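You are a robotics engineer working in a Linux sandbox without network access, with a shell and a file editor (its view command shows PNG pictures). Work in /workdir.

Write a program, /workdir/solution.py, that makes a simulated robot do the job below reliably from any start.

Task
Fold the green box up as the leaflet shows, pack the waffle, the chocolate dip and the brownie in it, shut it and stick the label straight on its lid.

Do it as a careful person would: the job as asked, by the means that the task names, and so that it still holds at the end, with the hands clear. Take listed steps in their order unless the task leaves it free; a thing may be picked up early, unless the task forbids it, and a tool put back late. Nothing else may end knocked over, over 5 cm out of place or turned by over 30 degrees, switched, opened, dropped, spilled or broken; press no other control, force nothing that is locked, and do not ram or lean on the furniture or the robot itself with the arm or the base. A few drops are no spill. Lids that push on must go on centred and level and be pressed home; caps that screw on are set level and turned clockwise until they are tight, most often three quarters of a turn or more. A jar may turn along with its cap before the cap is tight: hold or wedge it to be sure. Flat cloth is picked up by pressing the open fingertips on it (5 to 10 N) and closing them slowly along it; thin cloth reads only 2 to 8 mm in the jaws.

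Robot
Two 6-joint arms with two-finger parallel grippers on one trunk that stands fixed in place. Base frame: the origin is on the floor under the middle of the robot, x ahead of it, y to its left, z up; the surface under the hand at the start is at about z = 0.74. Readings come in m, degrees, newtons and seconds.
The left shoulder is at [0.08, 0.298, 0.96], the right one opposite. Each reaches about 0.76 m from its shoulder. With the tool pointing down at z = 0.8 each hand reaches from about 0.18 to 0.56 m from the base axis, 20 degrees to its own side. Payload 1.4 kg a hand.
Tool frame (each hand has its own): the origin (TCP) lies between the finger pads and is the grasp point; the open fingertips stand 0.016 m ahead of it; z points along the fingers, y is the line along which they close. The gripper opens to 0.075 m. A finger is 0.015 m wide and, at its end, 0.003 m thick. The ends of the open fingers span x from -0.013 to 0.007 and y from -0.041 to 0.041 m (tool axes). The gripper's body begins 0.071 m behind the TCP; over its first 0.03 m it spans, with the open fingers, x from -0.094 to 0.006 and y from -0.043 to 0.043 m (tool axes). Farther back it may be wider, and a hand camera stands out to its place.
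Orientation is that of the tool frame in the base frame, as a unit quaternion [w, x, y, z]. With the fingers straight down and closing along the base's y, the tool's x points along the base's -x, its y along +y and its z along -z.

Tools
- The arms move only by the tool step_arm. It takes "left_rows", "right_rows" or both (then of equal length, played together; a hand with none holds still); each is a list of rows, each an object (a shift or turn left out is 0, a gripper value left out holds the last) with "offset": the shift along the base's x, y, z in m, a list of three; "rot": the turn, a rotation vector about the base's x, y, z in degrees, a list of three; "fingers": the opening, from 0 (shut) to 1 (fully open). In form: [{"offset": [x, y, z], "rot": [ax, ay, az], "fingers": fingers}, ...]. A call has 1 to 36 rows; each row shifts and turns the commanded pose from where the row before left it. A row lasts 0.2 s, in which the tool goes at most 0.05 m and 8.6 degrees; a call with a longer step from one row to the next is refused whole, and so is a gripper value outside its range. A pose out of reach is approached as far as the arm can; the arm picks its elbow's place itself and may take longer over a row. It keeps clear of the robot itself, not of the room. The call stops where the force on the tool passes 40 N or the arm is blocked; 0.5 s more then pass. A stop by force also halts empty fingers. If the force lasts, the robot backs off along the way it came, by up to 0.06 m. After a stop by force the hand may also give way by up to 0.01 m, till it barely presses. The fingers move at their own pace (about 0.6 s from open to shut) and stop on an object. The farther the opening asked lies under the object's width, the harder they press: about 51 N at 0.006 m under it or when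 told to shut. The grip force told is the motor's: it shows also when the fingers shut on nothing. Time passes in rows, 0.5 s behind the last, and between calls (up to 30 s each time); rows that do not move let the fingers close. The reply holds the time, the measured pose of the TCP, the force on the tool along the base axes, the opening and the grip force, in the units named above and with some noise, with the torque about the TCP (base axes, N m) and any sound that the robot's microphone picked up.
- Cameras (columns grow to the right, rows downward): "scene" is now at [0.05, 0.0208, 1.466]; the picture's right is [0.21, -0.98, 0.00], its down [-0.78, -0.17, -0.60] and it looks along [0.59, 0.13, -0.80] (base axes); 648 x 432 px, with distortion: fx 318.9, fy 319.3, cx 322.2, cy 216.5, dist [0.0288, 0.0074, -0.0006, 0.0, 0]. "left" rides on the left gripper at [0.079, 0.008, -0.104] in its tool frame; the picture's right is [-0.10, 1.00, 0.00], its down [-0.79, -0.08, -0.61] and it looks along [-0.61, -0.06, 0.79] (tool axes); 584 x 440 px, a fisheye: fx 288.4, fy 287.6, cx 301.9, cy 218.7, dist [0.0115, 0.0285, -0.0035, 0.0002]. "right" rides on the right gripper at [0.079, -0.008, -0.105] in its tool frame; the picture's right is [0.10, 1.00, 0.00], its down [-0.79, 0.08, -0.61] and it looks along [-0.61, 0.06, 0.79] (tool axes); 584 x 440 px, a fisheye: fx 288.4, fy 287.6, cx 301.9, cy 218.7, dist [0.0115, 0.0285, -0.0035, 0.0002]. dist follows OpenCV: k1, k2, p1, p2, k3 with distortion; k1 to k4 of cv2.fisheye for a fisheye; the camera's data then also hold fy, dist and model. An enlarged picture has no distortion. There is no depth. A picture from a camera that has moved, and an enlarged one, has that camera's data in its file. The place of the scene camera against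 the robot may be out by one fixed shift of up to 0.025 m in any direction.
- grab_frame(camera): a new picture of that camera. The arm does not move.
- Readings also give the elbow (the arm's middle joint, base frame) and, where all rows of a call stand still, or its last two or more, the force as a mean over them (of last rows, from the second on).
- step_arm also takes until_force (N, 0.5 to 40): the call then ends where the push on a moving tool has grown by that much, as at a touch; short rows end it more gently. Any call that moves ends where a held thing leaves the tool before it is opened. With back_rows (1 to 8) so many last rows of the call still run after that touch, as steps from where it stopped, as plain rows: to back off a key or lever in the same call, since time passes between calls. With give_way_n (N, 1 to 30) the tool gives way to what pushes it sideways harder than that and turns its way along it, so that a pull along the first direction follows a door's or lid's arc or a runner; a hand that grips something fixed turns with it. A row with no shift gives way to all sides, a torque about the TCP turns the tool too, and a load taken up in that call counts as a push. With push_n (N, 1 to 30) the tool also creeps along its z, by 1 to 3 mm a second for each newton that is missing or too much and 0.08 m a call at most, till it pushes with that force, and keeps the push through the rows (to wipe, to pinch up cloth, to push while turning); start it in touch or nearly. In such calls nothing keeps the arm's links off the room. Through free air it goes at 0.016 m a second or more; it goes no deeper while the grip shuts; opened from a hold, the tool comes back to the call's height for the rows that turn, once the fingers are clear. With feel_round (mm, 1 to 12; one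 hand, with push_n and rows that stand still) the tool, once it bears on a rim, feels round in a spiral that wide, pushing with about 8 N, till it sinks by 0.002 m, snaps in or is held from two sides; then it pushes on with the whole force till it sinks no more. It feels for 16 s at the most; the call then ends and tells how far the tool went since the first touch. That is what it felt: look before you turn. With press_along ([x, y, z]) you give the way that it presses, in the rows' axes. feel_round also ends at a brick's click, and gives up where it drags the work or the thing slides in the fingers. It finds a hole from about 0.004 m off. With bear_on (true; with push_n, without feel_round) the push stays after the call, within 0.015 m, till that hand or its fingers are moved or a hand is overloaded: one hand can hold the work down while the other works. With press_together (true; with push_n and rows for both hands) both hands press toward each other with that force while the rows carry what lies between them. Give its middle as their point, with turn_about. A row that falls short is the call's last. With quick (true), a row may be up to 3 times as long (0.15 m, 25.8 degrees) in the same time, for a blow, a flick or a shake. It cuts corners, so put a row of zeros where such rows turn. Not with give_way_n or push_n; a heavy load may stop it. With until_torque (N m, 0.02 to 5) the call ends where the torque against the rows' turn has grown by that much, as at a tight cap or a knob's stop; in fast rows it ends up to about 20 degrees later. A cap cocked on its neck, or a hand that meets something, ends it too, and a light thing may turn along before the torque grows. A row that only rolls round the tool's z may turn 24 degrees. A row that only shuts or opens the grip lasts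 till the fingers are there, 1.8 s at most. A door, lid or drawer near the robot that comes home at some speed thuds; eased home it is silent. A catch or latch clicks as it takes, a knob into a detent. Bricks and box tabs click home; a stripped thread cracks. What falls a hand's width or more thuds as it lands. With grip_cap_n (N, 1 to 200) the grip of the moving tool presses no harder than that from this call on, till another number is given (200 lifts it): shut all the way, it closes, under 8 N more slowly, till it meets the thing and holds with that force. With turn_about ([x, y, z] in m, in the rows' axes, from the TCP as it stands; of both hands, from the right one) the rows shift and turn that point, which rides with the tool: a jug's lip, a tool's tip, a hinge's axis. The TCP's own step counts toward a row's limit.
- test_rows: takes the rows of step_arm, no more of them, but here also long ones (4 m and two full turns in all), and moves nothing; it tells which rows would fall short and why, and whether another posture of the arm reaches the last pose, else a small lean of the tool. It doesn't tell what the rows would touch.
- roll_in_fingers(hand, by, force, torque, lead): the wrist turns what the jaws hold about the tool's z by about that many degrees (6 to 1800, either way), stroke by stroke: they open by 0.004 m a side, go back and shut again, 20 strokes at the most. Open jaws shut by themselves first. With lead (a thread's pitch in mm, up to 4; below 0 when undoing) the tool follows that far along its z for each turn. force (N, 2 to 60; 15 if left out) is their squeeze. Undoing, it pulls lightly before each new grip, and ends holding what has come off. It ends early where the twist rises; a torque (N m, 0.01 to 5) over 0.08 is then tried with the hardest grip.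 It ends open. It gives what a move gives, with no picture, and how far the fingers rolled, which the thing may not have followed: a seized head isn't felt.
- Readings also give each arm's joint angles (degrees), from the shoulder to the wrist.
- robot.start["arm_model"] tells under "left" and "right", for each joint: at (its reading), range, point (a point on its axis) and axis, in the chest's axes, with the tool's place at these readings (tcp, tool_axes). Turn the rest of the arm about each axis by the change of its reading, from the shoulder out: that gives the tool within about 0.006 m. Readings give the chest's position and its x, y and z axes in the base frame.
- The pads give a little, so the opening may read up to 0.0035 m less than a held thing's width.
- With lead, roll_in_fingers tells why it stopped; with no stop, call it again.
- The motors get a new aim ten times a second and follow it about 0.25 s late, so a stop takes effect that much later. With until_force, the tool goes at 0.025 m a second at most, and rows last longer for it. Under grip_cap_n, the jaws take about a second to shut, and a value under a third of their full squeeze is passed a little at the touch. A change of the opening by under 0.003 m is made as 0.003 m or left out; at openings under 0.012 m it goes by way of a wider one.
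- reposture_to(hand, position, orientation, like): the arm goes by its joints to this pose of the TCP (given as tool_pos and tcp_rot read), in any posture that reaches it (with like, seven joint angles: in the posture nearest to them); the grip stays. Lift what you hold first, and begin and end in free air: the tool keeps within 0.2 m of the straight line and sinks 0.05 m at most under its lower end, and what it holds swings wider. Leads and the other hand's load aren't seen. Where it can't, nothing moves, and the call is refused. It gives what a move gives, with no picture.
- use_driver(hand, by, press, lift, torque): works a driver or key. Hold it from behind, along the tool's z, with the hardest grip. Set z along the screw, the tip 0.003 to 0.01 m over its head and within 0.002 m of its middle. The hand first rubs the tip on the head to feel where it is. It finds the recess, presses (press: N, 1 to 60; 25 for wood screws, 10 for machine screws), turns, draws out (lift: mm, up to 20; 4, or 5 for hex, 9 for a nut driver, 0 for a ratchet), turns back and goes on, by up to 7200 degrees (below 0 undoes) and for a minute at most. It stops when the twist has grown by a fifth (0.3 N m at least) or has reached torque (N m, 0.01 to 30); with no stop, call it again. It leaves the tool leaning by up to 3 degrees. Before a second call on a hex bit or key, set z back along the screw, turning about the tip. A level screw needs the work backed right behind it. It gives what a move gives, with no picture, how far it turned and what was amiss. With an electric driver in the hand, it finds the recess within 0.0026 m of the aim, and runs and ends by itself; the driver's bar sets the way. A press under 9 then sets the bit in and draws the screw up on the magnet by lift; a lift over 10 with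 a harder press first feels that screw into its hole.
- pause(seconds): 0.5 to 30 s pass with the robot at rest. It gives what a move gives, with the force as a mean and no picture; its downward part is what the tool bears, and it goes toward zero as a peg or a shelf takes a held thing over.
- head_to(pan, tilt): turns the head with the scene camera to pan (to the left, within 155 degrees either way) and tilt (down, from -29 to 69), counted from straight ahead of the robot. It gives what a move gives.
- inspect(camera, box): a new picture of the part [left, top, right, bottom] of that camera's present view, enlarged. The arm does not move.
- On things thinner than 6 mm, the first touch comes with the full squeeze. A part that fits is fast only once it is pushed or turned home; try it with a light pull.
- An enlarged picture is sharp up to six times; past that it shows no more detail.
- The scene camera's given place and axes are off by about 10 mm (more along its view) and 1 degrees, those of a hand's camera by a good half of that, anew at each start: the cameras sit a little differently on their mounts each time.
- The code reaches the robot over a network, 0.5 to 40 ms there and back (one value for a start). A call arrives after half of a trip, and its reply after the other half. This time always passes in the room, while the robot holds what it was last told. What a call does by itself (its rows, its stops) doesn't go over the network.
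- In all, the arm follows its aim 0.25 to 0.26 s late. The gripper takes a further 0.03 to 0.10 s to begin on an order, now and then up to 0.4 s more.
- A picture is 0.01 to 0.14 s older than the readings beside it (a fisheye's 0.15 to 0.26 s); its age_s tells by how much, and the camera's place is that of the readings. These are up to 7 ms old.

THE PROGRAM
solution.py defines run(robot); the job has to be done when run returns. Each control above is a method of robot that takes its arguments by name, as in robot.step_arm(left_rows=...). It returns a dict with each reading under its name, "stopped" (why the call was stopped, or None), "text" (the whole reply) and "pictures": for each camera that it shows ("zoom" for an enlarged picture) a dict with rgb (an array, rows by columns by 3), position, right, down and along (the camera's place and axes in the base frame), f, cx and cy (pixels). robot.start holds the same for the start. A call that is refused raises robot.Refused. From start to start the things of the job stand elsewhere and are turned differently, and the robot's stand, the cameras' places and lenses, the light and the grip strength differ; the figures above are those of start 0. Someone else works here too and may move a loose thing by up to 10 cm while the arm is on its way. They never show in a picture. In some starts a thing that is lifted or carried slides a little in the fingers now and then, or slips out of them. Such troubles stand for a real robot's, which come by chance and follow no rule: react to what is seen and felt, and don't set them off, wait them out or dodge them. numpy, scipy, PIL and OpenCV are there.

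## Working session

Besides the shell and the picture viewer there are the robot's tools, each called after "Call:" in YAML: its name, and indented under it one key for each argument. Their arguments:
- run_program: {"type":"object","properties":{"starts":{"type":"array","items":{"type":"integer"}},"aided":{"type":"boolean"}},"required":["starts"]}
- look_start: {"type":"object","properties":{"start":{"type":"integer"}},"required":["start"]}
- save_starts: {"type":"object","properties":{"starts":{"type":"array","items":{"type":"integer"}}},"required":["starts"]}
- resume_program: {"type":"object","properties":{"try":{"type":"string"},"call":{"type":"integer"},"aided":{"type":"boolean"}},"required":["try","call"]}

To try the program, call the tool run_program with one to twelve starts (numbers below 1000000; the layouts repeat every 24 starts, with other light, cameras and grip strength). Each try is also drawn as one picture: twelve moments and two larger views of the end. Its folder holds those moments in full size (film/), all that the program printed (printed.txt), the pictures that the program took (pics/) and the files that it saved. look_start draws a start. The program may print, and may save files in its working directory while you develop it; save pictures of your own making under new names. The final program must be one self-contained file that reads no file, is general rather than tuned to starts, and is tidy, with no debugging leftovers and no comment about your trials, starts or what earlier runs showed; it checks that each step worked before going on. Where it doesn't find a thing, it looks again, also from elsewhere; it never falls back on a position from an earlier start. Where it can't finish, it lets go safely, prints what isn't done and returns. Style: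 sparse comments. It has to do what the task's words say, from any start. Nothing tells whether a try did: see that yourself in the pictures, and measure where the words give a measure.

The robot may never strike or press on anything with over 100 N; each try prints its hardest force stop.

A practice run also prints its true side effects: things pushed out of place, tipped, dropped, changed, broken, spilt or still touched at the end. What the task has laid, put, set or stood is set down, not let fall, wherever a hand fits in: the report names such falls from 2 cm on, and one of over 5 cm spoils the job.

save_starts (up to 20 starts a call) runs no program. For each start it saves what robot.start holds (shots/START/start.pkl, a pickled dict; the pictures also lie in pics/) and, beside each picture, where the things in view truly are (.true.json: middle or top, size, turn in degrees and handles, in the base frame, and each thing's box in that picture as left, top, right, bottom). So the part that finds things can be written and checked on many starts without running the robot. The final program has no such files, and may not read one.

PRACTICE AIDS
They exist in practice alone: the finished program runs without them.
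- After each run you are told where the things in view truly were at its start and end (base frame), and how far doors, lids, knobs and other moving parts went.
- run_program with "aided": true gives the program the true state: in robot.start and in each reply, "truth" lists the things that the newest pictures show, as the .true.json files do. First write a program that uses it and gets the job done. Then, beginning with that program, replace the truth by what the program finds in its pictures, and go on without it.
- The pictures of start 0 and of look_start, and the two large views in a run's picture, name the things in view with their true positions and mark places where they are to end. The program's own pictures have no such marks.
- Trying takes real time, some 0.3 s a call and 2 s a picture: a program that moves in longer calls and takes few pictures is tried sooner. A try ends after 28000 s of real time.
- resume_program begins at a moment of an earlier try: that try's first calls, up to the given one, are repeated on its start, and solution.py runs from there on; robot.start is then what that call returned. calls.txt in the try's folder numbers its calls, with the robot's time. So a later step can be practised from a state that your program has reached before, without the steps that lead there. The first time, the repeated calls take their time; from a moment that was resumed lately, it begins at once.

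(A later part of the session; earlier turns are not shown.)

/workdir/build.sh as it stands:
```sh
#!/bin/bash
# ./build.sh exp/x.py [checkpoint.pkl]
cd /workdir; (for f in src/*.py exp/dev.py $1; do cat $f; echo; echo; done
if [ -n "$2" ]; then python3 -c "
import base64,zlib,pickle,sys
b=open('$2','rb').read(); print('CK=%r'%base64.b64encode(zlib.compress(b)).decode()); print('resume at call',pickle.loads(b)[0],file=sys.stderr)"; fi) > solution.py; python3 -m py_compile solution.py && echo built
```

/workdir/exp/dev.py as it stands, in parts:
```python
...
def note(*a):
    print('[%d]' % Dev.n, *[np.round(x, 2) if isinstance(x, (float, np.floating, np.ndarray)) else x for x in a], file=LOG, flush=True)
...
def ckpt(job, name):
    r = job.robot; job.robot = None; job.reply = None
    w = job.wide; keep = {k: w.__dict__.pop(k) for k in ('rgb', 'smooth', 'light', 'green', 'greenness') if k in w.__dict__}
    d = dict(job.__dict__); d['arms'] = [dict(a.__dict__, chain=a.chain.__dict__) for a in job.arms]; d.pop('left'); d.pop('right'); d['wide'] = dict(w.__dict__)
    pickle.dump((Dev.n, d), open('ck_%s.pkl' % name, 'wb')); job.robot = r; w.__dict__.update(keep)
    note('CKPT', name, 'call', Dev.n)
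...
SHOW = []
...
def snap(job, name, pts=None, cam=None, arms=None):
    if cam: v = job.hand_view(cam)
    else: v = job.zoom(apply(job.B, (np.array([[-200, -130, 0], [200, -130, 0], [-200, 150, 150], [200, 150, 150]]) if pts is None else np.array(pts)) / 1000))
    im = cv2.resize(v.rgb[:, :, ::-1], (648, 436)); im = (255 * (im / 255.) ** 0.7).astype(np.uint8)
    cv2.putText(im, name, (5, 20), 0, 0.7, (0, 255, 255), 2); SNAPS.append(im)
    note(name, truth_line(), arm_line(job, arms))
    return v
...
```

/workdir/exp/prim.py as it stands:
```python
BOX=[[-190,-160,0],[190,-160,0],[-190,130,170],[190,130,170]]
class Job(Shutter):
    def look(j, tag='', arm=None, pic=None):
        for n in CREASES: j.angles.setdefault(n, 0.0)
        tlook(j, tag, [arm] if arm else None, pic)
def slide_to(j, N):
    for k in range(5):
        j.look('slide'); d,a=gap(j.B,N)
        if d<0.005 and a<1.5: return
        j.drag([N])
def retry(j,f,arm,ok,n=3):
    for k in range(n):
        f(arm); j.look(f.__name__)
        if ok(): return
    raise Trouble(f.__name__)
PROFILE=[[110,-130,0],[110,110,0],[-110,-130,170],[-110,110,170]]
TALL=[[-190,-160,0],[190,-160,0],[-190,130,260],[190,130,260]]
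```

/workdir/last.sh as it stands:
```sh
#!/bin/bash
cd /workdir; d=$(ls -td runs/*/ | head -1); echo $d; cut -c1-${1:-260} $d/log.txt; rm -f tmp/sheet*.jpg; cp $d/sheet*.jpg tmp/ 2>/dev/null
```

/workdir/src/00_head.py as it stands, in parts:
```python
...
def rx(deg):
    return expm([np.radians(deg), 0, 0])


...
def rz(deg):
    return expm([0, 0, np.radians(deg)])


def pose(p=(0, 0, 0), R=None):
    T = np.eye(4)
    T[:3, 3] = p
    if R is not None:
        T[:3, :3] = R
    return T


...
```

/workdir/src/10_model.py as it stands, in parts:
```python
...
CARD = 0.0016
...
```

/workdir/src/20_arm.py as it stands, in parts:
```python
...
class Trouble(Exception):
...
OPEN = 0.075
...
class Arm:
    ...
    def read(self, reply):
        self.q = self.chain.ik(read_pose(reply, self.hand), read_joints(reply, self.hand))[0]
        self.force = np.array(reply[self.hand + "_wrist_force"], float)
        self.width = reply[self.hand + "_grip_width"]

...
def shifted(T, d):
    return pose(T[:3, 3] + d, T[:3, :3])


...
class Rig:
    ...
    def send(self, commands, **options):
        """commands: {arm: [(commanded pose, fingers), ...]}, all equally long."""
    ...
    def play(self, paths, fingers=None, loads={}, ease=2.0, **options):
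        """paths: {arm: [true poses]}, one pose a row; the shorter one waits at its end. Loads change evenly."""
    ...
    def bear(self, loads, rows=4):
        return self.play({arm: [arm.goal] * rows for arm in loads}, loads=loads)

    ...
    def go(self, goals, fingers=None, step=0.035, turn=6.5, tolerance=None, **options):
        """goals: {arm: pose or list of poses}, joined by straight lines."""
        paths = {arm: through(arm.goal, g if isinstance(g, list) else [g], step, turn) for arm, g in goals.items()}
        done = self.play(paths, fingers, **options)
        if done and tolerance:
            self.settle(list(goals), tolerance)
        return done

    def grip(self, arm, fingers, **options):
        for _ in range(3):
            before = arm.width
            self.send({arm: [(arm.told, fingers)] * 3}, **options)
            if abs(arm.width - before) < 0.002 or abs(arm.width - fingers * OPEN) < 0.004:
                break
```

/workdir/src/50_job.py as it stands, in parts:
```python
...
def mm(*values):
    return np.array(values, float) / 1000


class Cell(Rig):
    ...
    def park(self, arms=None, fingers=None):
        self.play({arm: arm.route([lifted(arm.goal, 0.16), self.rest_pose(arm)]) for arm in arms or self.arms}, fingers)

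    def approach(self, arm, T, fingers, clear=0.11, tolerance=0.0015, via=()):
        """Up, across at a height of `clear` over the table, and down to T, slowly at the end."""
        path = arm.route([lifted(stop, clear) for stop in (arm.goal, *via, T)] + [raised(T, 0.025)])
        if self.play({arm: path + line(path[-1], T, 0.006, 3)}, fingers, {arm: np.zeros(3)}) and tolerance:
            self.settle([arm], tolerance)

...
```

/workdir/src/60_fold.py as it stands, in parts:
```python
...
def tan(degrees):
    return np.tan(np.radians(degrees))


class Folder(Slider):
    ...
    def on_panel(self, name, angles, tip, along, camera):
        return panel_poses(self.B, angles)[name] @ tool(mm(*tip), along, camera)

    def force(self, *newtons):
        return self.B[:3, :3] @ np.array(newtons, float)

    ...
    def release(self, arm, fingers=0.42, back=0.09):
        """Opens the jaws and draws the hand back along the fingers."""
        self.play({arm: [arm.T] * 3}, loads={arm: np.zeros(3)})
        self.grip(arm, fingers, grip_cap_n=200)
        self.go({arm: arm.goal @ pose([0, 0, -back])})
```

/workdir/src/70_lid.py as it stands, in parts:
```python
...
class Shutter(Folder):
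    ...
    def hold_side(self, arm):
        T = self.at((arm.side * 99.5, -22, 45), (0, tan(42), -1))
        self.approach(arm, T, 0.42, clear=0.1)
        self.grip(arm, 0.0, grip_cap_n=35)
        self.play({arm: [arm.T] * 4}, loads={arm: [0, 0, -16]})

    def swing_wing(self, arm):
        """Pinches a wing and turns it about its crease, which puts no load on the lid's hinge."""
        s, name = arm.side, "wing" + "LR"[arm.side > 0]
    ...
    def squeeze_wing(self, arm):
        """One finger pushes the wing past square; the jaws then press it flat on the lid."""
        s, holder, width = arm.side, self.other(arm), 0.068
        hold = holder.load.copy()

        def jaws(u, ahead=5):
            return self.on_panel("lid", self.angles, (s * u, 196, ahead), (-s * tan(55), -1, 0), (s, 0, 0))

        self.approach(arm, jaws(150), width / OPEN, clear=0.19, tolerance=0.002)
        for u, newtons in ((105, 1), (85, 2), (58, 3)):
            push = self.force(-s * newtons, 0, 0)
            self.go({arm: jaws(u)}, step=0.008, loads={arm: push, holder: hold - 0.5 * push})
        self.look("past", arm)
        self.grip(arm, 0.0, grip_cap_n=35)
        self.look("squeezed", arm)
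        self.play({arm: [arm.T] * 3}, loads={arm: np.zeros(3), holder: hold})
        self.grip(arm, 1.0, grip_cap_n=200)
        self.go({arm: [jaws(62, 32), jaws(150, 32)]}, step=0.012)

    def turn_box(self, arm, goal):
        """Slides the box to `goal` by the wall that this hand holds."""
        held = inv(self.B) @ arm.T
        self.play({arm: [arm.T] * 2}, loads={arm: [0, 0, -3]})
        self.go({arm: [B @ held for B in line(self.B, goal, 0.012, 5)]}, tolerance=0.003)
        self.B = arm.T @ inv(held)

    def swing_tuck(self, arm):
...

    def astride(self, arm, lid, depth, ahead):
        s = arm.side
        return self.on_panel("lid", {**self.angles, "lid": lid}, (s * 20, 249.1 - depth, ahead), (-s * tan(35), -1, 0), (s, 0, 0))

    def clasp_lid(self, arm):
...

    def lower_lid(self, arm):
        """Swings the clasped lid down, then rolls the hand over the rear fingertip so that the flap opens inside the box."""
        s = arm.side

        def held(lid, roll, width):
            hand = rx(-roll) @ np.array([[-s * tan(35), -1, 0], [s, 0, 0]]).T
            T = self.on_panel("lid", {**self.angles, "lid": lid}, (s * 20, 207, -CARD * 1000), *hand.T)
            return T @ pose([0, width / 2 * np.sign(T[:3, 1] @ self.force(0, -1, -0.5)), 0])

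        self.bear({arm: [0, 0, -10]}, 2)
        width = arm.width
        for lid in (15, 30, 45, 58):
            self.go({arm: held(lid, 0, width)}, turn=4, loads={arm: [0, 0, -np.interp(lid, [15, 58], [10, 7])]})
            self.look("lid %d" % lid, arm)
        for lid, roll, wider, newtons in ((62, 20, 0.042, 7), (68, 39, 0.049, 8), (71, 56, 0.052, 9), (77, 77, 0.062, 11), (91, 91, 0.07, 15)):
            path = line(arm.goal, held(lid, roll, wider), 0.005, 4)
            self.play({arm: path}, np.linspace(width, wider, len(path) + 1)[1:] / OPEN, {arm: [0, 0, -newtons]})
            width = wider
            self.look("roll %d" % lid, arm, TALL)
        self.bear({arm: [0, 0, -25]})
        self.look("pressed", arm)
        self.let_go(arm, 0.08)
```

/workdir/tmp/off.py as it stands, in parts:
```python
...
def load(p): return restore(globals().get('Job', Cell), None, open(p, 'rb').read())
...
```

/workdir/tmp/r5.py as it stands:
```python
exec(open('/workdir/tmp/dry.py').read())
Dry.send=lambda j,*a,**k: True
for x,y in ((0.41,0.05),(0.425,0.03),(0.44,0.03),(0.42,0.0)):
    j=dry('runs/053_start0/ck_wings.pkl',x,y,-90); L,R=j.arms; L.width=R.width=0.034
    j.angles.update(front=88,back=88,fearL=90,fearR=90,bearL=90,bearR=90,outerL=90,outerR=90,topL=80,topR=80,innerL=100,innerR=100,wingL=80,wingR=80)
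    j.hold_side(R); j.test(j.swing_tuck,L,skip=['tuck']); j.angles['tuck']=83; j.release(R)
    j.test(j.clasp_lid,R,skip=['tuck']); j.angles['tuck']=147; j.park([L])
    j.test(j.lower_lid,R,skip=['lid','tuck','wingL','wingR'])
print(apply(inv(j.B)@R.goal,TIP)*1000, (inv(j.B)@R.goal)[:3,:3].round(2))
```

View /workdir/tmp/sheet0.jpg

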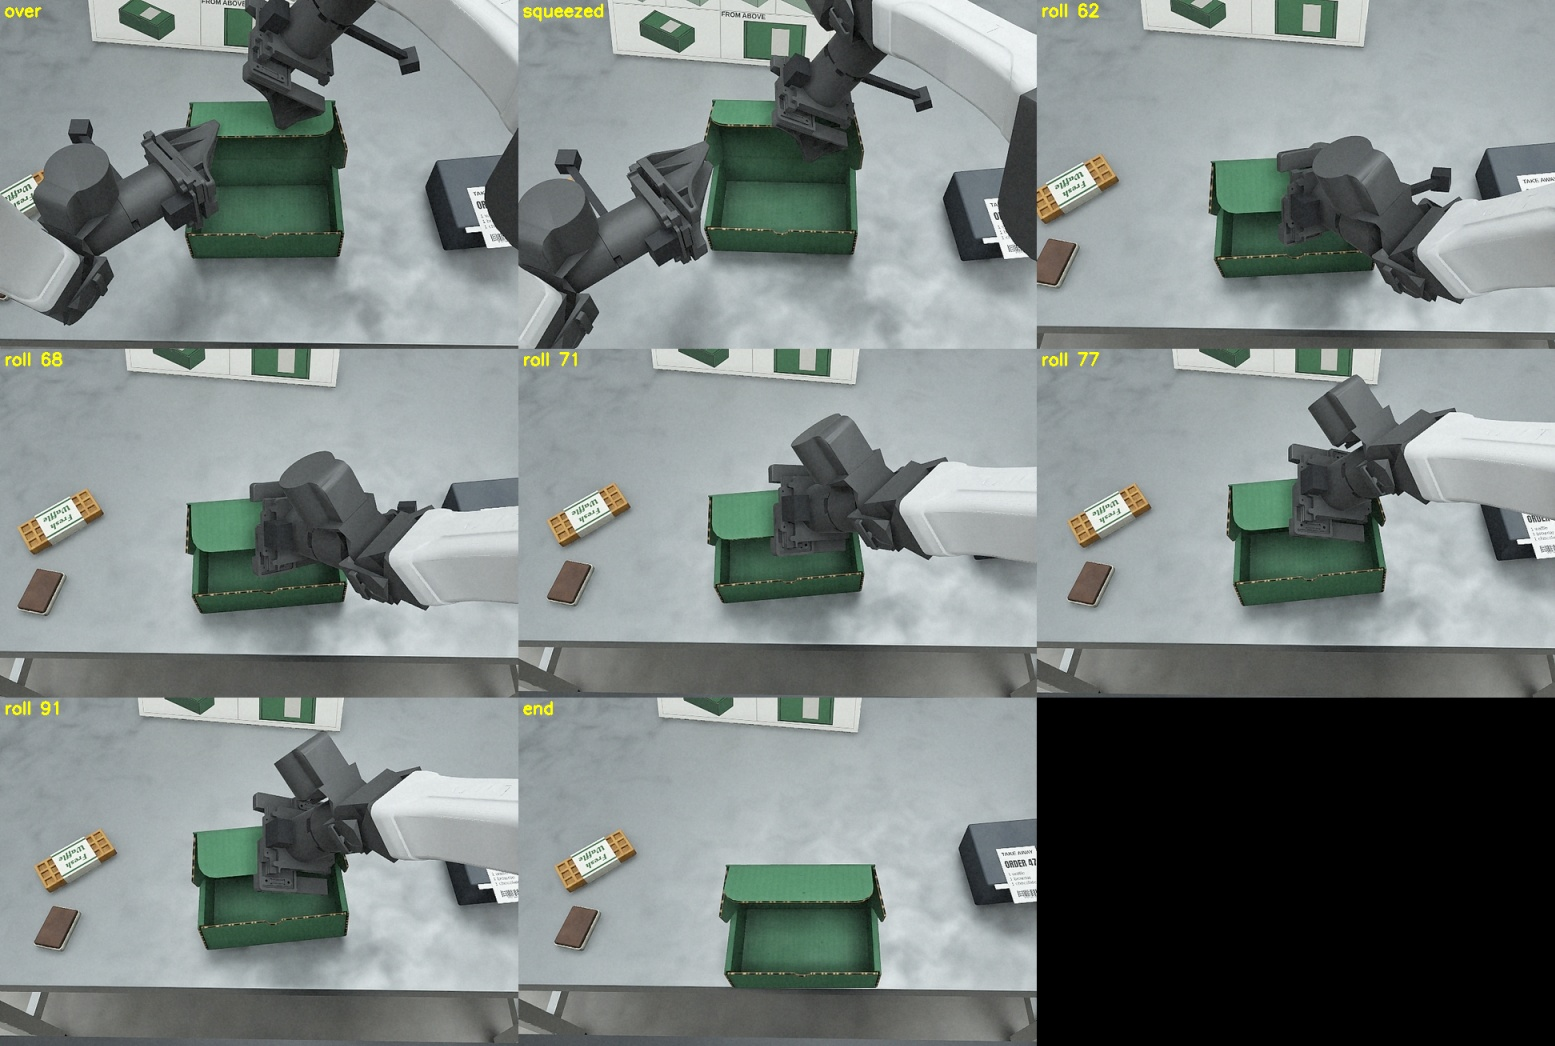

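```bash
cd /workdir
python3 - <<'E'
s=open('src/70_lid.py').read()
s=s.replace('''        self.grip(arm, 0.0, grip_cap_n=35)
        self.look("squeezed", arm)
        self.play({arm: [arm.T] * 3}, loads={arm: np.zeros(3), holder: hold})
        self.grip(arm, 1.0, grip_cap_n=200)
''','''        self.play({arm: [shifted(arm.T, self.force(0, 0.004, 0))] * 2}, loads={arm: np.zeros(3), holder: hold})
        self.grip(arm, 0.008 / OPEN, grip_cap_n=200)
        self.look("squeezed", arm)
        self.grip(arm, 1.0)
''')
a=s.index('    def astride'); b=s.index('    def lower_lid')
s=s[:a]+'''    def astride(self, arm, lid, depth, roll, width, off=0):
        """Jaws across the lid's end, the rear fingertip on the lid; roll tips the hand back from the lid's plane."""
        s = arm.side
        hand = rx(-roll) @ np.array([[-s * tan(35), -1, 0], [s, 0, 0]]).T
        T = self.on_panel("lid", {**self.angles, "lid": lid}, (s * 20, 249.1 - depth, -CARD * 1000 - off), *hand.T)
        return T @ pose([0, width / 2 * np.sign(T[:3, 1] @ self.force(0, -1, -0.5)), 0])

    def clasp_lid(self, arm):
        """Takes the bent tuck flap over from the other hand and squeezes it against the lid."""
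        other, lid, width = self.other(arm), self.angles["lid"], 0.053
        self.approach(arm, self.astride(arm, lid, -15, 0, width, 7), width / OPEN, clear=0.25, tolerance=0.002)
        self.go({arm: self.astride(arm, lid, -3, 0, width, 7)}, step=0.004)
        self.go({arm: self.astride(arm, lid, 4, 0, width, 6)}, step=0.004, loads={arm: [0, 0, -7], other: np.zeros(3)})
        self.look("over", arm, TALL)
        self.grip(other, 0.4, grip_cap_n=200)
        self.go({other: other.goal @ pose(mm(0, 0, -45))})
        self.look("handed", arm)
        self.go({arm: self.astride(arm, lid, 15, 0, width, 3)}, step=0.004, loads={arm: self.force(0, 1.5, -8)})
        self.look("on", arm)
        self.go({arm: self.astride(arm, lid, 32, 0, width)}, step=0.004, loads={arm: self.force(0, 1, -8)})
        self.look("past", arm)
        self.grip(arm, 0.022 / OPEN, grip_cap_n=200)
        self.look("squeezed", arm, TALL)

'''+s[b:]
a=s.index('        s = arm.side\n\n        def held'); b=s.index('        self.bear({arm: [0, 0, -10]}, 2)')
s=s[:a]+'''        def held(lid, roll, width):
            return self.astride(arm, lid, 36, roll, width)

'''+s[b:]
s=s.replace('''            self.look("lid %d" % lid, arm)
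''','''            self.look("lid %d" % lid, arm)
            if self.angles["lid"] < lid - 15: raise Trouble("jam")
''')
s=s.replace('((62, 20, 0.042, 7), (68, 39, 0.049, 8), (71, 56, 0.052, 9), (77, 77, 0.062, 11), (91, 91, 0.07, 15))','((62, 20, 0.034, 7), (68, 42, 0.045, 8), (71, 58, 0.048, 9), (77, 77, 0.06, 11), (91, 91, 0.068, 15))')
open('src/70_lid.py','w').write(s)
E
cat > exp/h1.py <<'E'
SHOW+='lid tuck wL wR'.split()
def experiment(j):
    L,R=j.arms; A=j.angles; A.update(outerR=90,topR=80,innerR=100,fearR=90,bearR=90,front=87,back=88); j.look()
    j.hold_side(L); j.turn_box(L,pose([0.425,0.02,j.B[2,3]],rz(-90))); j.bear({L:[0,0,-16]}); j.look('held',L)
    j.swing_wing(R); j.look('sw',R); j.squeeze_wing(R); j.look('wingR',R); j.park([R]); j.release(L); j.park([L]); j.look('x'); ckpt(j,'wingR')
    if A['wingR']<84: return
    j.hold_side(R); j.look('held',R); j.swing_wing(L); j.look('sw',L); j.squeeze_wing(L); j.look('wingL',L); ckpt(j,'wings')
    if A['wingL']<84: return
    j.swing_tuck(L); j.release(R); j.look('rel',L); ckpt(j,'swung')
    j.clasp_lid(R); j.park([L]); ckpt(j,'clasped')
    if A['tuck']<130: return
    j.lower_lid(R); j.park(); j.look('end',None,TALL)
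E
sed -i 's/j.angles\[.tuck.\]=147; j.park(\[L\])/j.angles["tuck"]=147; j.park([L]); Dry.look=lambda j,*a,**k: j.angles.update(lid=60)/; s/L.width=R.width=0.034/L.width=R.width=0.024; Dry.look=lambda j,*a,**k: None/' tmp/r5.py; python3 tmp/r5.py | cut -c1-220 | grep -v swing;  ./build.sh "exp/prim.py exp/h1.py" runs/050_start0/ck_end.pkl
```

```text
clasp_lid miss=0 body=7 joint=3 arms=60 | r.f/lid=-0
lower_lid miss=0 body=84 joint=34 arms=379 | 
clasp_lid miss=0 body=25 joint=4 arms=60 | r.f/lid=-0
lower_lid miss=0 body=92 joint=32 arms=400 | 
clasp_lid miss=0 body=37 joint=4 arms=60 | r.f/lid=-0
lower_lid miss=0 body=95 joint=28 arms=402 | 
clasp_lid miss=0 body=31 joint=5 arms=60 | r.f/lid=-0
lower_lid miss=0 body=89 joint=30 arms=429 | 
[ 20.  -53.4 152.3] [[ 0.8  0.  -0.6]
 [-0.  -1.  -0. ]
 [-0.6  0.  -0.8]]
builtresume at call 263
```

Call:
resume_program:
  try: "runs/050_start0"
  call: 263
  aided: true

```text
start 0: the program ran to its end; ended at 479 s after 44 calls; force stops 0; side effects: none; picture: runs/056_start0/film.png
truly, at the start (base frame, m): green box middle [0.432, 0.085, 0.741], turned -76.0 degrees; waffle middle [0.457, 0.403, 0.749], turned 129.0 degrees; green box inside top [0.435, 0.086, 0.743], turned -76.0 degrees; chocolate dip middle [0.32, 0.573, 0.748], turned -28.0 degrees; brownie middle [0.336, 0.398, 0.748], turned 170.0 degrees; label middle [0.402, -0.283, 0.815], turned -84.0 degrees; label feeder middle [0.439, -0.279, 0.777], turned -84.0 degrees; green box left inner wall middle [0.379, 0.29, 0.741], turned to 0.0 degrees (shut 90.0, open 0.0); green box left front ear middle [0.309, 0.185, 0.741], turned to -0.0 degrees (shut 90.0, open 0.0); green box left wall top middle [0.388, 0.255, 0.741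], turned to 0.0 degrees (shut 90.0, open 0.0); green box left outer wall middle [0.397, 0.219, 0.741], turned to 0.0 degrees (shut 90.0, open 0.0); green box left back ear middle [0.491, 0.233, 0.741], turned to 0.0 degrees (shut 90.0, open 0.0); green box front wall middle [0.339, 0.062, 0.741], turned to 0.0 degrees (shut 90.0, open 0.0); green box right inner wall middle [0.485, -0.119, 0.741], turned to 0.0 degrees (shut 90.0, open 0.0); green box back wall middle [0.524, 0.109, 0.741], turned to -0.0 degrees (shut 90.0, open 0.0); green box right front ear middle [0.372, -0.062, 0.741], turned to -0.0 degrees (shut 90.0, open 0.0)
truly, at the end (base frame, m): green box middle [0.43, 0.01, 0.741], turned -89.0 degrees; waffle middle [0.457, 0.403, 0.749], turned 129.0 degrees; green box inside top [0.434, 0.01, 0.743], turned -89.0 degrees; chocolate dip middle [0.32, 0.573, 0.748], turned -28.0 degrees; brownie middle [0.336, 0.398, 0.748], turned 170.0 degrees; label middle [0.402, -0.283, 0.815], turned -84.0 degrees; label feeder middle [0.439, -0.279, 0.777], turned -84.0 degrees; green box left lid wing middle [0.493, 0.129, 0.87], turned to 0.0 degrees (shut 90.0, open 0.0); green box left wall top middle [0.429, 0.111, 0.81], turned to 80.8 degrees (shut 90.0, open 0.0)
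truly, parts that move: green box left inner wall turns from 90 (shut) to 0 (open) degrees: 0 at the start, 0 to 99.7 on the way, 98.5 at the end; green box left front ear turns from 90 (shut) to 0 (open) degrees: -0 at the start, -0 to -0 on the way, -0 at the end; green box left wall top turns from 90 (shut) to 0 (open) degrees: 0 at the start, 0 to 80.9 on the way, 80.8 at the end; green box left outer wall turns from 90 (shut) to 0 (open) degrees: 0 at the start, 0 to 90.3 on the way, 89.7 at the end; green box left back ear turns from 90 (shut) to 0 (open) degrees: 0 at the start, 0 to 90 on the way, 89.6 at the end; green box front wall turns from 90 (shut) to 0 (open) degrees: 0 at the start, 0 to 89.4 on the way, 89.4 at the end; green box right inner wall turns from 90 (shut) to 0 (open) degrees: 0 at the start, 0 to 99.8 on the way, 99.8 at the end; green box back wall turns from 90 (shut) to 0 (open) degrees: -0 at the start, -0 to 89.3 on the way, 89 at the end
```

```bash
cd /workdir && ./last.sh 200
```

```text
runs/056_start0/
[264]  box [0.427, 0.072, 0.741] -92 tilt 0 |  
[279] held box [0.43, 0.015, 0.742] -90 tilt 0 | lid=-1 l tip [-98.2 -22.2  43.8] err [-1.7 -0.3 -0.6] F [-0.  3. 19.] w9
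[283] pinched box [0.43, 0.015, 0.741] -90 tilt 0 |  r tip [120.5  62.9 134.3] err [-0.4 -2.4 -0. ] F [2. 1. 4.] w2
[285] swung box [0.432, 0.016, 0.741] -89 tilt 0 | wR=104 r tip [ 86.4  35.4 138.7] err [-0.8  2.8  3.5] F [ 3. -3.  1.] w2
[289] sw box [0.432, 0.016, 0.742] -89 tilt 0 | wR=52 r tip [126.    7.2 178. ] err [-3.9  6.7 11.2] F [-1.  3.  1.] w33
[294] past box [0.432, 0.015, 0.742] -89 tilt 0 | lid=-3 wR=136 r tip [ 49.   54.4 137.5] err [-8.5 -4.1  3. ] F [ 1. -5.  0.] w68
[298] squeezed box [0.433, 0.015, 0.741] -88 tilt 0 | lid=-5 tuck=1 wR=148 r tip [ 46.9  53.3 137.5] err [-2.5 -3.   0. ] F [-4. -3. -1.] w35
[301] wingR box [0.433, 0.015, 0.742] -88 tilt 0 | wR=81 r tip [150.   39.9 138.2] err [0.  1.9 1. ] F [-1. -5. -1.] w75
[307] x box [0.43, 0.01, 0.741] -89 tilt 0 |  
[307] CKPT wingR call 307
[307] CKPT end call 307
```

```bash
cd /workdir && cat > exp/h3.py <<'E'
SHOW+='lid tuck wL wR'.split()
def experiment(j):
    L,R=j.arms; A=j.angles; j.look()
    j.hold_side(L); s=1; arm=R
    def jaws(u, ahead=5): return j.on_panel("lid", j.angles, (s * u, 196, ahead), (-s * tan(55), -1, 0), (s, 0, 0))
    j.approach(arm, jaws(150,30), 1.0, clear=0.19, tolerance=0.002)
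    j.go({arm: [jaws(105,30),jaws(100,8)]}, step=0.008)
    j.go({arm: jaws(62,8)}, step=0.008, loads={arm:j.force(-3,0,0)}); j.bear({arm:np.zeros(3)})
    for k in range(3):
        j.send({arm: [(arm.told, 0.0)] * 3}, grip_cap_n=200); snap(j,'sq',cam=arm,arms=[arm]); note(j.reply['right_grasp_force'])
    j.grip(arm,0.55); j.go({arm: jaws(74,8)}, step=0.004,tolerance=0.002)
    for k in range(2):
        j.send({arm: [(arm.told, 0.0)] * 3}); snap(j,'sq2',cam=arm,arms=[arm]); note(j.reply['right_grasp_force'])
    j.grip(arm, 1.0)
    j.go({arm: [jaws(62, 32), jaws(150, 32)]}, step=0.012); j.look('end',R,TALL)
E
./build.sh "exp/prim.py exp/h3.py" runs/056_start0/ck_wingR.pkl
```

```text
builtresume at call 307
```

Call:
resume_program:
  try: "runs/056_start0"
  call: 307
  aided: true

```text
start 0: the program ran to its end; ended at 518 s after 31 calls; force stops 0; side effects: waffle box left side is still touched; waffle box left inner is still touched; picture: runs/057_start0/film.png
truly, at the start (base frame, m): green box middle [0.432, 0.085, 0.741], turned -76.0 degrees; waffle middle [0.457, 0.403, 0.749], turned 129.0 degrees; green box inside top [0.435, 0.086, 0.743], turned -76.0 degrees; chocolate dip middle [0.32, 0.573, 0.748], turned -28.0 degrees; brownie middle [0.336, 0.398, 0.748], turned 170.0 degrees; label middle [0.402, -0.283, 0.815], turned -84.0 degrees; label feeder middle [0.439, -0.279, 0.777], turned -84.0 degrees; green box left inner wall middle [0.379, 0.29, 0.741], turned to 0.0 degrees (shut 90.0, open 0.0); green box left front ear middle [0.309, 0.185, 0.741], turned to -0.0 degrees (shut 90.0, open 0.0); green box left wall top middle [0.388, 0.255, 0.741], turned to 0.0 degrees (shut 90.0, open 0.0); green box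 left outer wall middle [0.397, 0.219, 0.741], turned to 0.0 degrees (shut 90.0, open 0.0); green box left back ear middle [0.491, 0.233, 0.741], turned to 0.0 degrees (shut 90.0, open 0.0); green box front wall middle [0.339, 0.062, 0.741], turned to 0.0 degrees (shut 90.0, open 0.0); green box right inner wall middle [0.485, -0.119, 0.741], turned to 0.0 degrees (shut 90.0, open 0.0); green box back wall middle [0.524, 0.109, 0.741], turned to -0.0 degrees (shut 90.0, open 0.0); green box right front ear middle [0.372, -0.062, 0.741], turned to -0.0 degrees (shut 90.0, open 0.0)
truly, at the end (base frame, m): green box middle [0.432, 0.002, 0.743], turned -87.0 degrees; waffle middle [0.457, 0.403, 0.749], turned 129.0 degrees; green box inside top [0.436, 0.003, 0.744], turned -87.0 degrees; chocolate dip middle [0.32, 0.573, 0.748], turned -28.0 degrees; brownie middle [0.336, 0.398, 0.748], turned 170.0 degrees; label middle [0.402, -0.283, 0.815], turned -84.0 degrees; green box left front ear middle [0.392, 0.101, 0.774], turned to 89.6 degrees (shut 90.0, open 0.0); green box left wall top middle [0.427, 0.103, 0.81], turned to 81.8 degrees (shut 90.0, open 0.0); green box left inner wall middle [0.427, 0.1, 0.777], turned to 98.6 degrees (shut 90.0, open 0.0); green box left outer wall middle [0.426, 0.106, 0.776], turned to 89.7 degrees (shut 90.0, open 0.0); green box right lid wing middle [0.478, -0.089, 0.874], turned to 81.2 degrees (shut 90.0, open 0.0); green box right wall top middle [0.438, -0.097, 0.813], turned to 79.5 degrees (shut 90.0, open 0.0); green box front wall middle [0.37, -0.001, 0.777], turned to 89.4 degrees (shut 90.0, open 0.0); green box left lid wing middle [0.491, 0.125, 0.87], turned to 0.0 degrees (shut 90.0, open 0.0); green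 box right outer wall middle [0.438, -0.1, 0.778], turned to 89.7 degrees (shut 90.0, open 0.0); green box right inner wall middle [0.438, -0.093, 0.78], turned to 99.7 degrees (shut 90.0, open 0.0)
truly, parts that move: green box left inner wall turns from 90 (shut) to 0 (open) degrees: 0 at the start, 0 to 99.7 on the way, 98.6 at the end; green box left front ear turns from 90 (shut) to 0 (open) degrees: -0 at the start, -0 to 89.6 on the way, 89.6 at the end; green box left wall top turns from 90 (shut) to 0 (open) degrees: 0 at the start, 0 to 81.8 on the way, 81.8 at the end; green box left outer wall turns from 90 (shut) to 0 (open) degrees: 0 at the start, 0 to 90.3 on the way, 89.7 at the end; green box left back ear turns from 90 (shut) to 0 (open) degrees: 0 at the start, 0 to 90 on the way, 89.5 at the end; green box front wall turns from 90 (shut) to 0 (open) degrees: 0 at the start, 0 to 89.4 on the way, 89.4 at the end; green box right inner wall turns from 90 (shut) to 0 (open) degrees: 0 at the start, 0 to 99.8 on the way, 99.7 at the end; green box back wall turns from 90 (shut) to 0 (open) degrees: -0 at the start, -0 to 89.3 on the way, 89.2 at the end
```

```bash
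cd /workdir && ./last.sh 200
```

```text
runs/057_start0/
[308]  box [0.43, 0.01, 0.741] -89 tilt 0 |  
[321] sq box [0.433, 0.008, 0.741] -87 tilt 0 | lid=-7 tuck=1 wR=121 r tip [ 53.9  55.4 138.7] err [-8.1 -6.2  3.8] F [-4. -4. -0.] w52
[321] 49.5
[323] sq box [0.433, 0.008, 0.741] -87 tilt 0 | lid=-7 tuck=1 wR=121 r tip [ 53.9  55.4 138.7] err [-8.1 -6.2  3.8] F [-4. -3.  0.] w52
[323] 49.7
[325] sq box [0.433, 0.008, 0.741] -87 tilt 0 | lid=-7 tuck=1 wR=121 r tip [ 53.9  55.5 138.6] err [-8.1 -6.1  3.8] F [-4. -3. -0.] w52
[325] 49.7
[333] sq2 box [0.433, 0.002, 0.741] -86 tilt 0 | lid=-6 tuck=1 wR=121 r tip [ 61.9  53.  137.7] err [-12.1  -8.6   2.9] F [-11.   4.  -1.] w52
[333] 50.7
[335] sq2 box [0.433, 0.002, 0.741] -86 tilt 0 | lid=-6 tuck=1 wR=121 r tip [ 62.   53.  137.7] err [-12.   -8.6   2.9] F [-11.   4.  -1.] w52
[335] 50.7
[338] end box [0.432, 0.002, 0.743] -87 tilt 1 | wR=81 r tip [155.7  39.4 137.7] err [5.7 1.6 0.4] F [-0. -4.  0.] w75
[338] CKPT end call 338
```

View /workdir/tmp/sheet0.jpg

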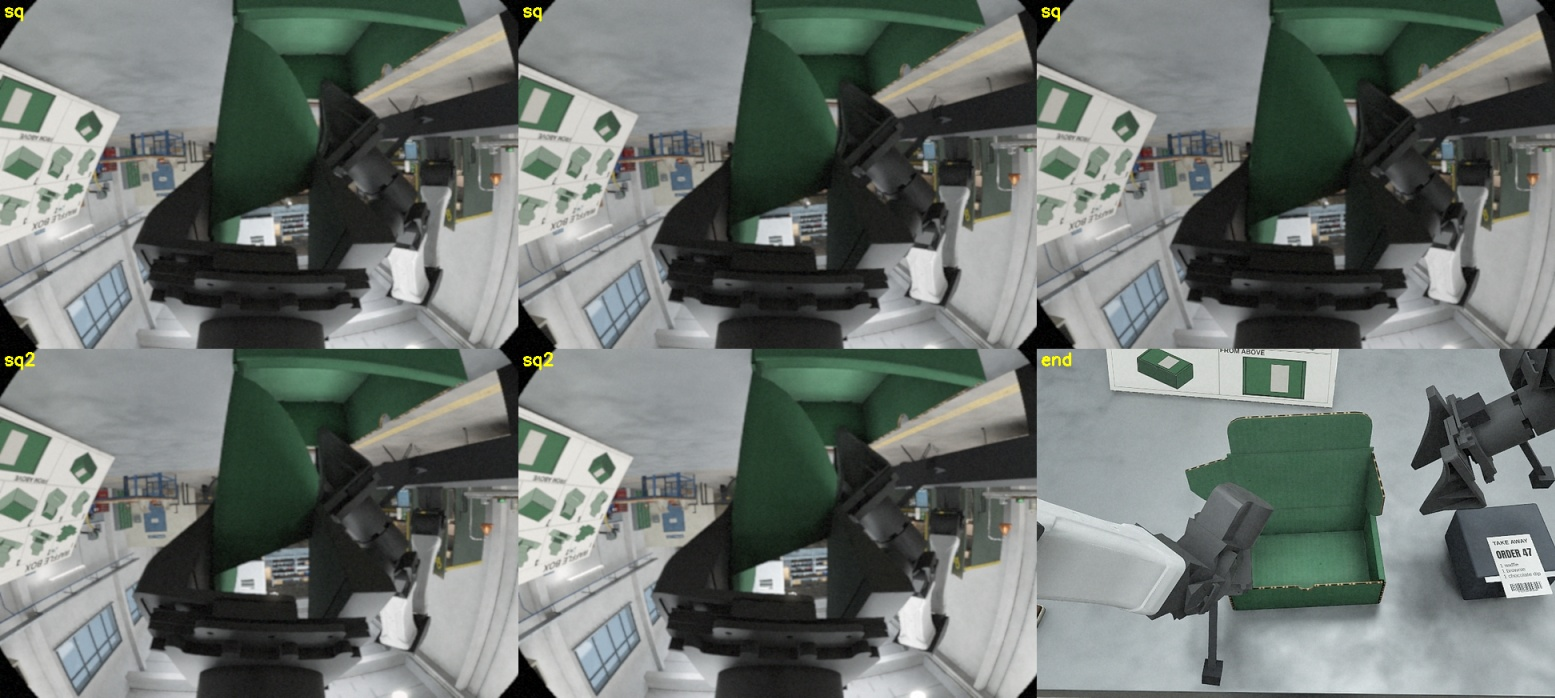

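```bash
cd /workdir && cat > exp/h3.py <<'E'
SHOW+='lid tuck wL wR'.split()
def experiment(j):
    L,R=j.arms; A=j.angles; j.look()
    j.hold_side(L); s=1; arm=R
    def jaws(u, ahead=5): return j.on_panel("lid", {**A,'lid':-1}, (s * u, 196, ahead), (-s * tan(55), -1, 0), (s, 0, 0))
    j.approach(arm, jaws(150,-5), 0.068/OPEN, clear=0.19, tolerance=0.002)
    j.go({arm: jaws(100,-5)}, step=0.008); j.go({arm: jaws(66,-5)}, step=0.008, loads={arm:j.force(-3,0,0)}); snap(j,'past',cam=arm,arms=[arm])
    j.go({arm: jaws(66,5)}, step=0.004,loads={arm:np.zeros(3)})
    for k in range(2):
        j.send({arm: [(arm.told, 0.0)] * 3}, grip_cap_n=200); snap(j,'sq',cam=arm,arms=[arm]); note(j.reply['right_grasp_force'])
    j.grip(arm,0.45); j.go({arm: jaws(76,10)}, step=0.004,tolerance=0.002); snap(j,'out',cam=arm,arms=[arm])
    for k in range(2):
        j.send({arm: [(arm.told, 0.0)] * 3}); snap(j,'sq2',cam=arm,arms=[arm]); note(j.reply['right_grasp_force'])
    j.grip(arm, 1.0)
    j.go({arm: [jaws(62, 32), jaws(150, 32)]}, step=0.012); j.look('end',R)
E
./build.sh "exp/prim.py exp/h3.py" runs/056_start0/ck_wingR.pkl
```

```text
builtresume at call 307
```

Call:
resume_program:
  try: "runs/056_start0"
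  call: 307
  aided: true

```text
start 0: the program ran to its end; ended at 522 s after 35 calls; force stops 0; side effects: waffle box left side is still touched; waffle box left inner is still touched; picture: runs/058_start0/film.png
truly, at the start (base frame, m): green box middle [0.432, 0.085, 0.741], turned -76.0 degrees; waffle middle [0.457, 0.403, 0.749], turned 129.0 degrees; green box inside top [0.435, 0.086, 0.743], turned -76.0 degrees; chocolate dip middle [0.32, 0.573, 0.748], turned -28.0 degrees; brownie middle [0.336, 0.398, 0.748], turned 170.0 degrees; label middle [0.402, -0.283, 0.815], turned -84.0 degrees; label feeder middle [0.439, -0.279, 0.777], turned -84.0 degrees; green box left inner wall middle [0.379, 0.29, 0.741], turned to 0.0 degrees (shut 90.0, open 0.0); green box left front ear middle [0.309, 0.185, 0.741], turned to -0.0 degrees (shut 90.0, open 0.0); green box left wall top middle [0.388, 0.255, 0.741], turned to 0.0 degrees (shut 90.0, open 0.0); green box left outer wall middle [0.397, 0.219, 0.741], turned to 0.0 degrees (shut 90.0, open 0.0); green box left back ear middle [0.491, 0.233, 0.741], turned to 0.0 degrees (shut 90.0, open 0.0); green box front wall middle [0.339, 0.062, 0.741], turned to 0.0 degrees (shut 90.0, open 0.0); green box right inner wall middle [0.485, -0.119, 0.741], turned to 0.0 degrees (shut 90.0, open 0.0); green box back wall middle [0.524, 0.109, 0.741], turned to -0.0 degrees (shut 90.0, open 0.0); green box right front ear middle [0.372, -0.062, 0.741], turned to -0.0 degrees (shut 90.0, open 0.0)
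truly, at the end (base frame, m): green box middle [0.43, 0.008, 0.742], turned -89.0 degrees; waffle middle [0.457, 0.403, 0.749], turned 129.0 degrees; green box inside top [0.434, 0.009, 0.743], turned -89.0 degrees; chocolate dip middle [0.32, 0.573, 0.748], turned -28.0 degrees; brownie middle [0.336, 0.398, 0.748], turned 170.0 degrees; label middle [0.402, -0.283, 0.815], turned -84.0 degrees; green box left front ear middle [0.394, 0.108, 0.774], turned to 89.6 degrees (shut 90.0, open 0.0); green box left wall top middle [0.428, 0.109, 0.81], turned to 81.1 degrees (shut 90.0, open 0.0); green box left inner wall middle [0.428, 0.105, 0.777], turned to 99.2 degrees (shut 90.0, open 0.0); green box left outer wall middle [0.428, 0.112, 0.776], turned to 89.7 degrees (shut 90.0, open 0.0); green box right lid wing middle [0.469, -0.078, 0.87], turned to 100.3 degrees (shut 90.0, open 0.0); green box front wall middle [0.368, 0.007, 0.775], turned to 89.5 degrees (shut 90.0, open 0.0); green box right wall top middle [0.432, -0.092, 0.81], turned to 79.6 degrees (shut 90.0, open 0.0); green box left lid wing middle [0.49, 0.127, 0.87], turned to 0.0 degrees (shut 90.0, open 0.0); green box right back ear middle [0.466, -0.091, 0.774], turned to 89.6 degrees (shut 90.0, open 0.0); green box right outer wall middle [0.432, -0.095, 0.776], turned to 89.7 degrees (shut 90.0, open 0.0)
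truly, parts that move: green box left inner wall turns from 90 (shut) to 0 (open) degrees: 0 at the start, 0 to 99.5 on the way, 99.2 at the end; green box left front ear turns from 90 (shut) to 0 (open) degrees: -0 at the start, -0 to 89.9 on the way, 89.6 at the end; green box left wall top turns from 90 (shut) to 0 (open) degrees: 0 at the start, 0 to 81.1 on the way, 81.1 at the end; green box left outer wall turns from 90 (shut) to 0 (open) degrees: 0 at the start, 0 to 90.3 on the way, 89.7 at the end; green box left back ear turns from 90 (shut) to 0 (open) degrees: 0 at the start, 0 to 89.9 on the way, 89.9 at the end; green box front wall turns from 90 (shut) to 0 (open) degrees: 0 at the start, 0 to 89.5 on the way, 89.5 at the end; green box right inner wall turns from 90 (shut) to 0 (open) degrees: 0 at the start, 0 to 99.8 on the way, 99.8 at the end; green box back wall turns from 90 (shut) to 0 (open) degrees: -0 at the start, -0 to 89.2 on the way, 89.2 at the end
```

```bash
cd /workdir && ./last.sh 200
```

```text
runs/058_start0/
[308]  box [0.43, 0.01, 0.741] -89 tilt 0 |  
[323] past box [0.43, 0.008, 0.743] -89 tilt 1 | lid=-1 tuck=1 wR=141 r tip [ 60.8  65.4 133.7] err [-5.2 -5.  -0.4] F [ 2. -3. -1.] w68
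[326] sq box [0.43, 0.008, 0.742] -89 tilt 0 | lid=-1 tuck=1 wR=172 r tip [ 66.1  58.5 130.2] err [ 0.1 -1.9 -4.3] F [-1.  3. -1.] w6
[326] 51.1
[328] sq box [0.43, 0.008, 0.742] -89 tilt 0 | lid=-1 tuck=1 wR=172 r tip [ 66.1  58.4 130.2] err [ 0.1 -2.  -4.3] F [-1.  1.  0.] w6
[328] 51.0
[335] out box [0.43, 0.008, 0.742] -89 tilt 0 | lid=-2 tuck=1 wR=132 r tip [ 76.4  54.8 135.4] err [ 0.4 -0.6  0.7] F [ 1. -6.  0.] w34
[337] sq2 box [0.43, 0.008, 0.742] -89 tilt 0 | lid=-1 tuck=1 wR=172 r tip [ 75.6  58.2 136.5] err [-0.4  2.8  1.8] F [ 2. -3.  1.] w5
[337] 50.4
[339] sq2 box [0.43, 0.008, 0.742] -89 tilt 0 | lid=-1 tuck=1 wR=172 r tip [ 75.6  58.2 136.5] err [-0.4  2.8  1.8] F [ 2. -4. -0.] w5
[339] 51.0
[342] end box [0.43, 0.008, 0.742] -89 tilt 0 | wR=100 r tip [148.4  34.7 136.5] err [0.1 1.5 1. ] F [-1. -4.  0.] w75
[342] CKPT end call 342
```

View /workdir/tmp/sheet0.jpg

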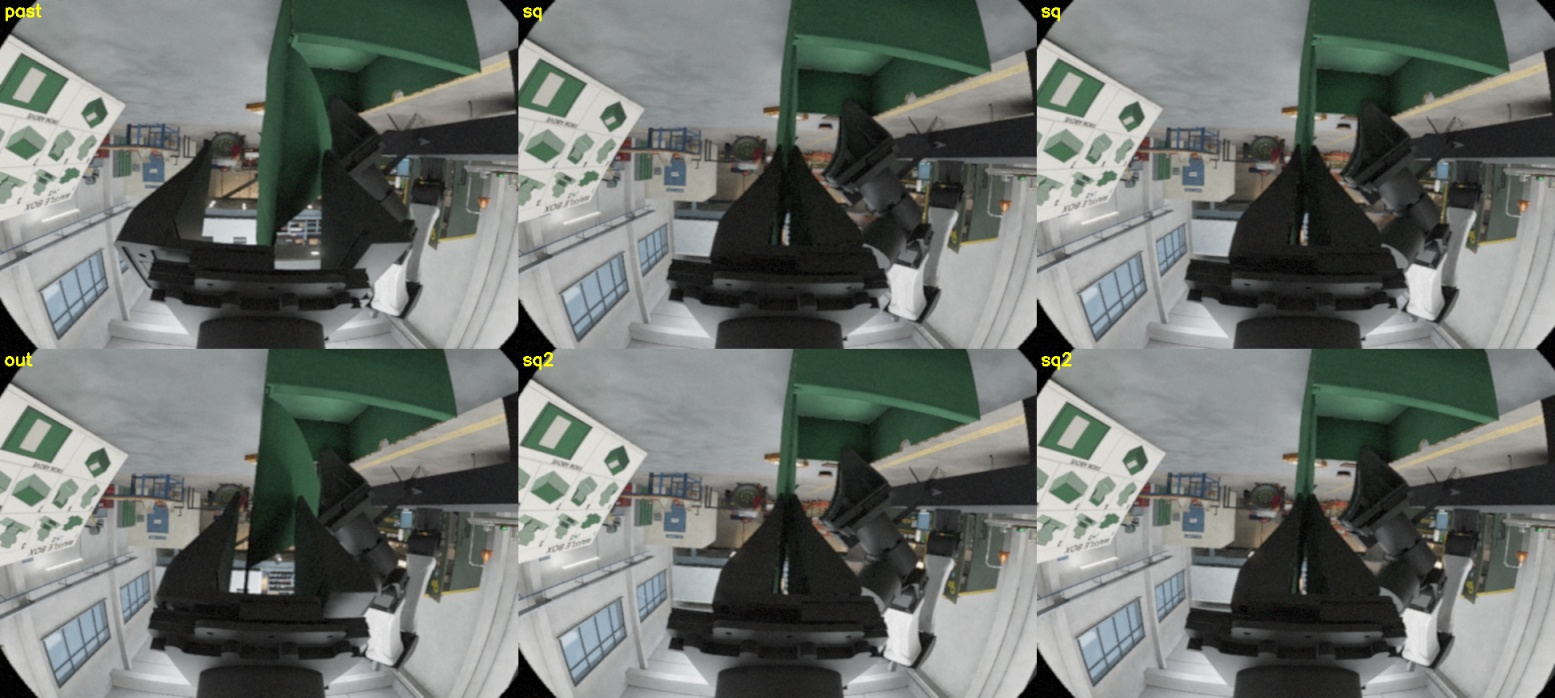

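```bash
cd /workdir
python3 - <<'E'
s=open('src/70_lid.py').read()
a=s.index('        def jaws(u, ahead=5)'); b=s.index('    def turn_box')
s=s[:a]+'''        lid = dict(self.angles)

        def jaws(u, ahead=-4):
            return self.on_panel("lid", lid, (s * u, 196, ahead), (-s * tan(55), -1, 0), (s, 0, 0))

        self.approach(arm, jaws(150), width / OPEN, clear=0.19, tolerance=0.002)
        for u, newtons in ((105, 1.5), (68, 2.5)):
            push = self.force(-s * newtons, 0, 0)
            self.go({arm: jaws(u)}, step=0.008, loads={arm: push, holder: hold - 0.5 * push})
        self.look("past", arm)
        self.go({arm: jaws(66, 4)}, step=0.004, loads={arm: np.zeros(3), holder: hold})
        self.grip(arm, 0.012 / OPEN, grip_cap_n=200)
        self.look("squeezed", arm)
        self.grip(arm, 1.0)
        self.go({arm: [jaws(66, 32), jaws(150, 32)]}, step=0.012)

'''+s[b:]
s=s.replace('hold = holder.load.copy()\n\n        lid = dict','hold = holder.load.copy()\n        lid = dict')
open('src/70_lid.py','w').write(s)
E
./build.sh "exp/prim.py exp/h1.py" runs/050_start0/ck_end.pkl
```

```text
built
resume at call 263
```

Call:
resume_program:
  try: "runs/050_start0"
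  call: 263
  aided: true

```text
start 0: the program ran to its end; ended at 575 s after 106 calls; force stops 0; side effects: waffle box flap is still touched; picture: runs/059_start0/film.png
truly, at the start (base frame, m): green box middle [0.432, 0.085, 0.741], turned -76.0 degrees; waffle middle [0.457, 0.403, 0.749], turned 129.0 degrees; green box inside top [0.435, 0.086, 0.743], turned -76.0 degrees; chocolate dip middle [0.32, 0.573, 0.748], turned -28.0 degrees; brownie middle [0.336, 0.398, 0.748], turned 170.0 degrees; label middle [0.402, -0.283, 0.815], turned -84.0 degrees; label feeder middle [0.439, -0.279, 0.777], turned -84.0 degrees; green box left inner wall middle [0.379, 0.29, 0.741], turned to 0.0 degrees (shut 90.0, open 0.0); green box left front ear middle [0.309, 0.185, 0.741], turned to -0.0 degrees (shut 90.0, open 0.0); green box left wall top middle [0.388, 0.255, 0.741], turned to 0.0 degrees (shut 90.0, open 0.0); green box left outer wall middle [0.397, 0.219, 0.741], turned to 0.0 degrees (shut 90.0, open 0.0); green box left back ear middle [0.491, 0.233, 0.741], turned to 0.0 degrees (shut 90.0, open 0.0); green box front wall middle [0.339, 0.062, 0.741], turned to 0.0 degrees (shut 90.0, open 0.0); green box right inner wall middle [0.485, -0.119, 0.741], turned to 0.0 degrees (shut 90.0, open 0.0); green box back wall middle [0.524, 0.109, 0.741], turned to -0.0 degrees (shut 90.0, open 0.0); green box right front ear middle [0.372, -0.062, 0.741], turned to -0.0 degrees (shut 90.0, open 0.0)
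truly, at the end (base frame, m): green box middle [0.438, 0.015, 0.758], turned -89.0 degrees; waffle middle [0.457, 0.403, 0.749], turned 129.0 degrees; green box inside top [0.442, 0.015, 0.758], turned -89.0 degrees; chocolate dip middle [0.32, 0.573, 0.748], turned -28.0 degrees; brownie middle [0.336, 0.398, 0.748], turned 170.0 degrees; label middle [0.402, -0.283, 0.815], turned -84.0 degrees; green box tuck flap middle [0.511, 0.016, 0.917], turned to 114.3 degrees (shut 90.0, open 0.0); green box lid middle [0.529, 0.017, 0.865], turned to 4.5 degrees (shut 90.0, open 0.0); green box right lid wing middle [0.506, -0.076, 0.871], turned to 88.7 degrees (shut 90.0, open 0.0); green box left lid wing middle [0.502, 0.109, 0.871], turned to 87.3 degrees (shut 90.0, open 0.0); green box right wall top middle [0.458, -0.085, 0.824], turned to 80.7 degrees (shut 90.0, open 0.0); green box back wall middle [0.507, 0.016, 0.774], turned to 89.0 degrees (shut 90.0, open 0.0); green box right inner wall middle [0.45, -0.081, 0.792], turned to 98.6 degrees (shut 90.0, open 0.0); green box right back ear middle [0.482, -0.084, 0.781], turned to 89.6 degrees (shut 90.0, open 0.0); green box right outer wall middle [0.449, -0.089, 0.791], turned to 89.7 degrees (shut 90.0, open 0.0); green box left wall top middle [0.454, 0.115, 0.824], turned to 79.5 degrees (shut 90.0, open 0.0)
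truly, parts that move: green box left inner wall turns from 90 (shut) to 0 (open) degrees: 0 at the start, 0 to 100.9 on the way, 99.8 at the end; green box left front ear turns from 90 (shut) to 0 (open) degrees: -0 at the start, -0 to -0 on the way, -0 at the end; green box left wall top turns from 90 (shut) to 0 (open) degrees: 0 at the start, 0 to 80.6 on the way, 79.5 at the end; green box left outer wall turns from 90 (shut) to 0 (open) degrees: 0 at the start, 0 to 90.3 on the way, 89.7 at the end; green box left back ear turns from 90 (shut) to 0 (open) degrees: 0 at the start, 0 to 90 on the way, 89.6 at the end; green box front wall turns from 90 (shut) to 0 (open) degrees: 0 at the start, 0 to 89.5 on the way, 89.5 at the end; green box right inner wall turns from 90 (shut) to 0 (open) degrees: 0 at the start, 0 to 100.2 on the way, 98.6 at the end; green box back wall turns from 90 (shut) to 0 (open) degrees: -0 at the start, -0 to 89.7 on the way, 89 at the end
```

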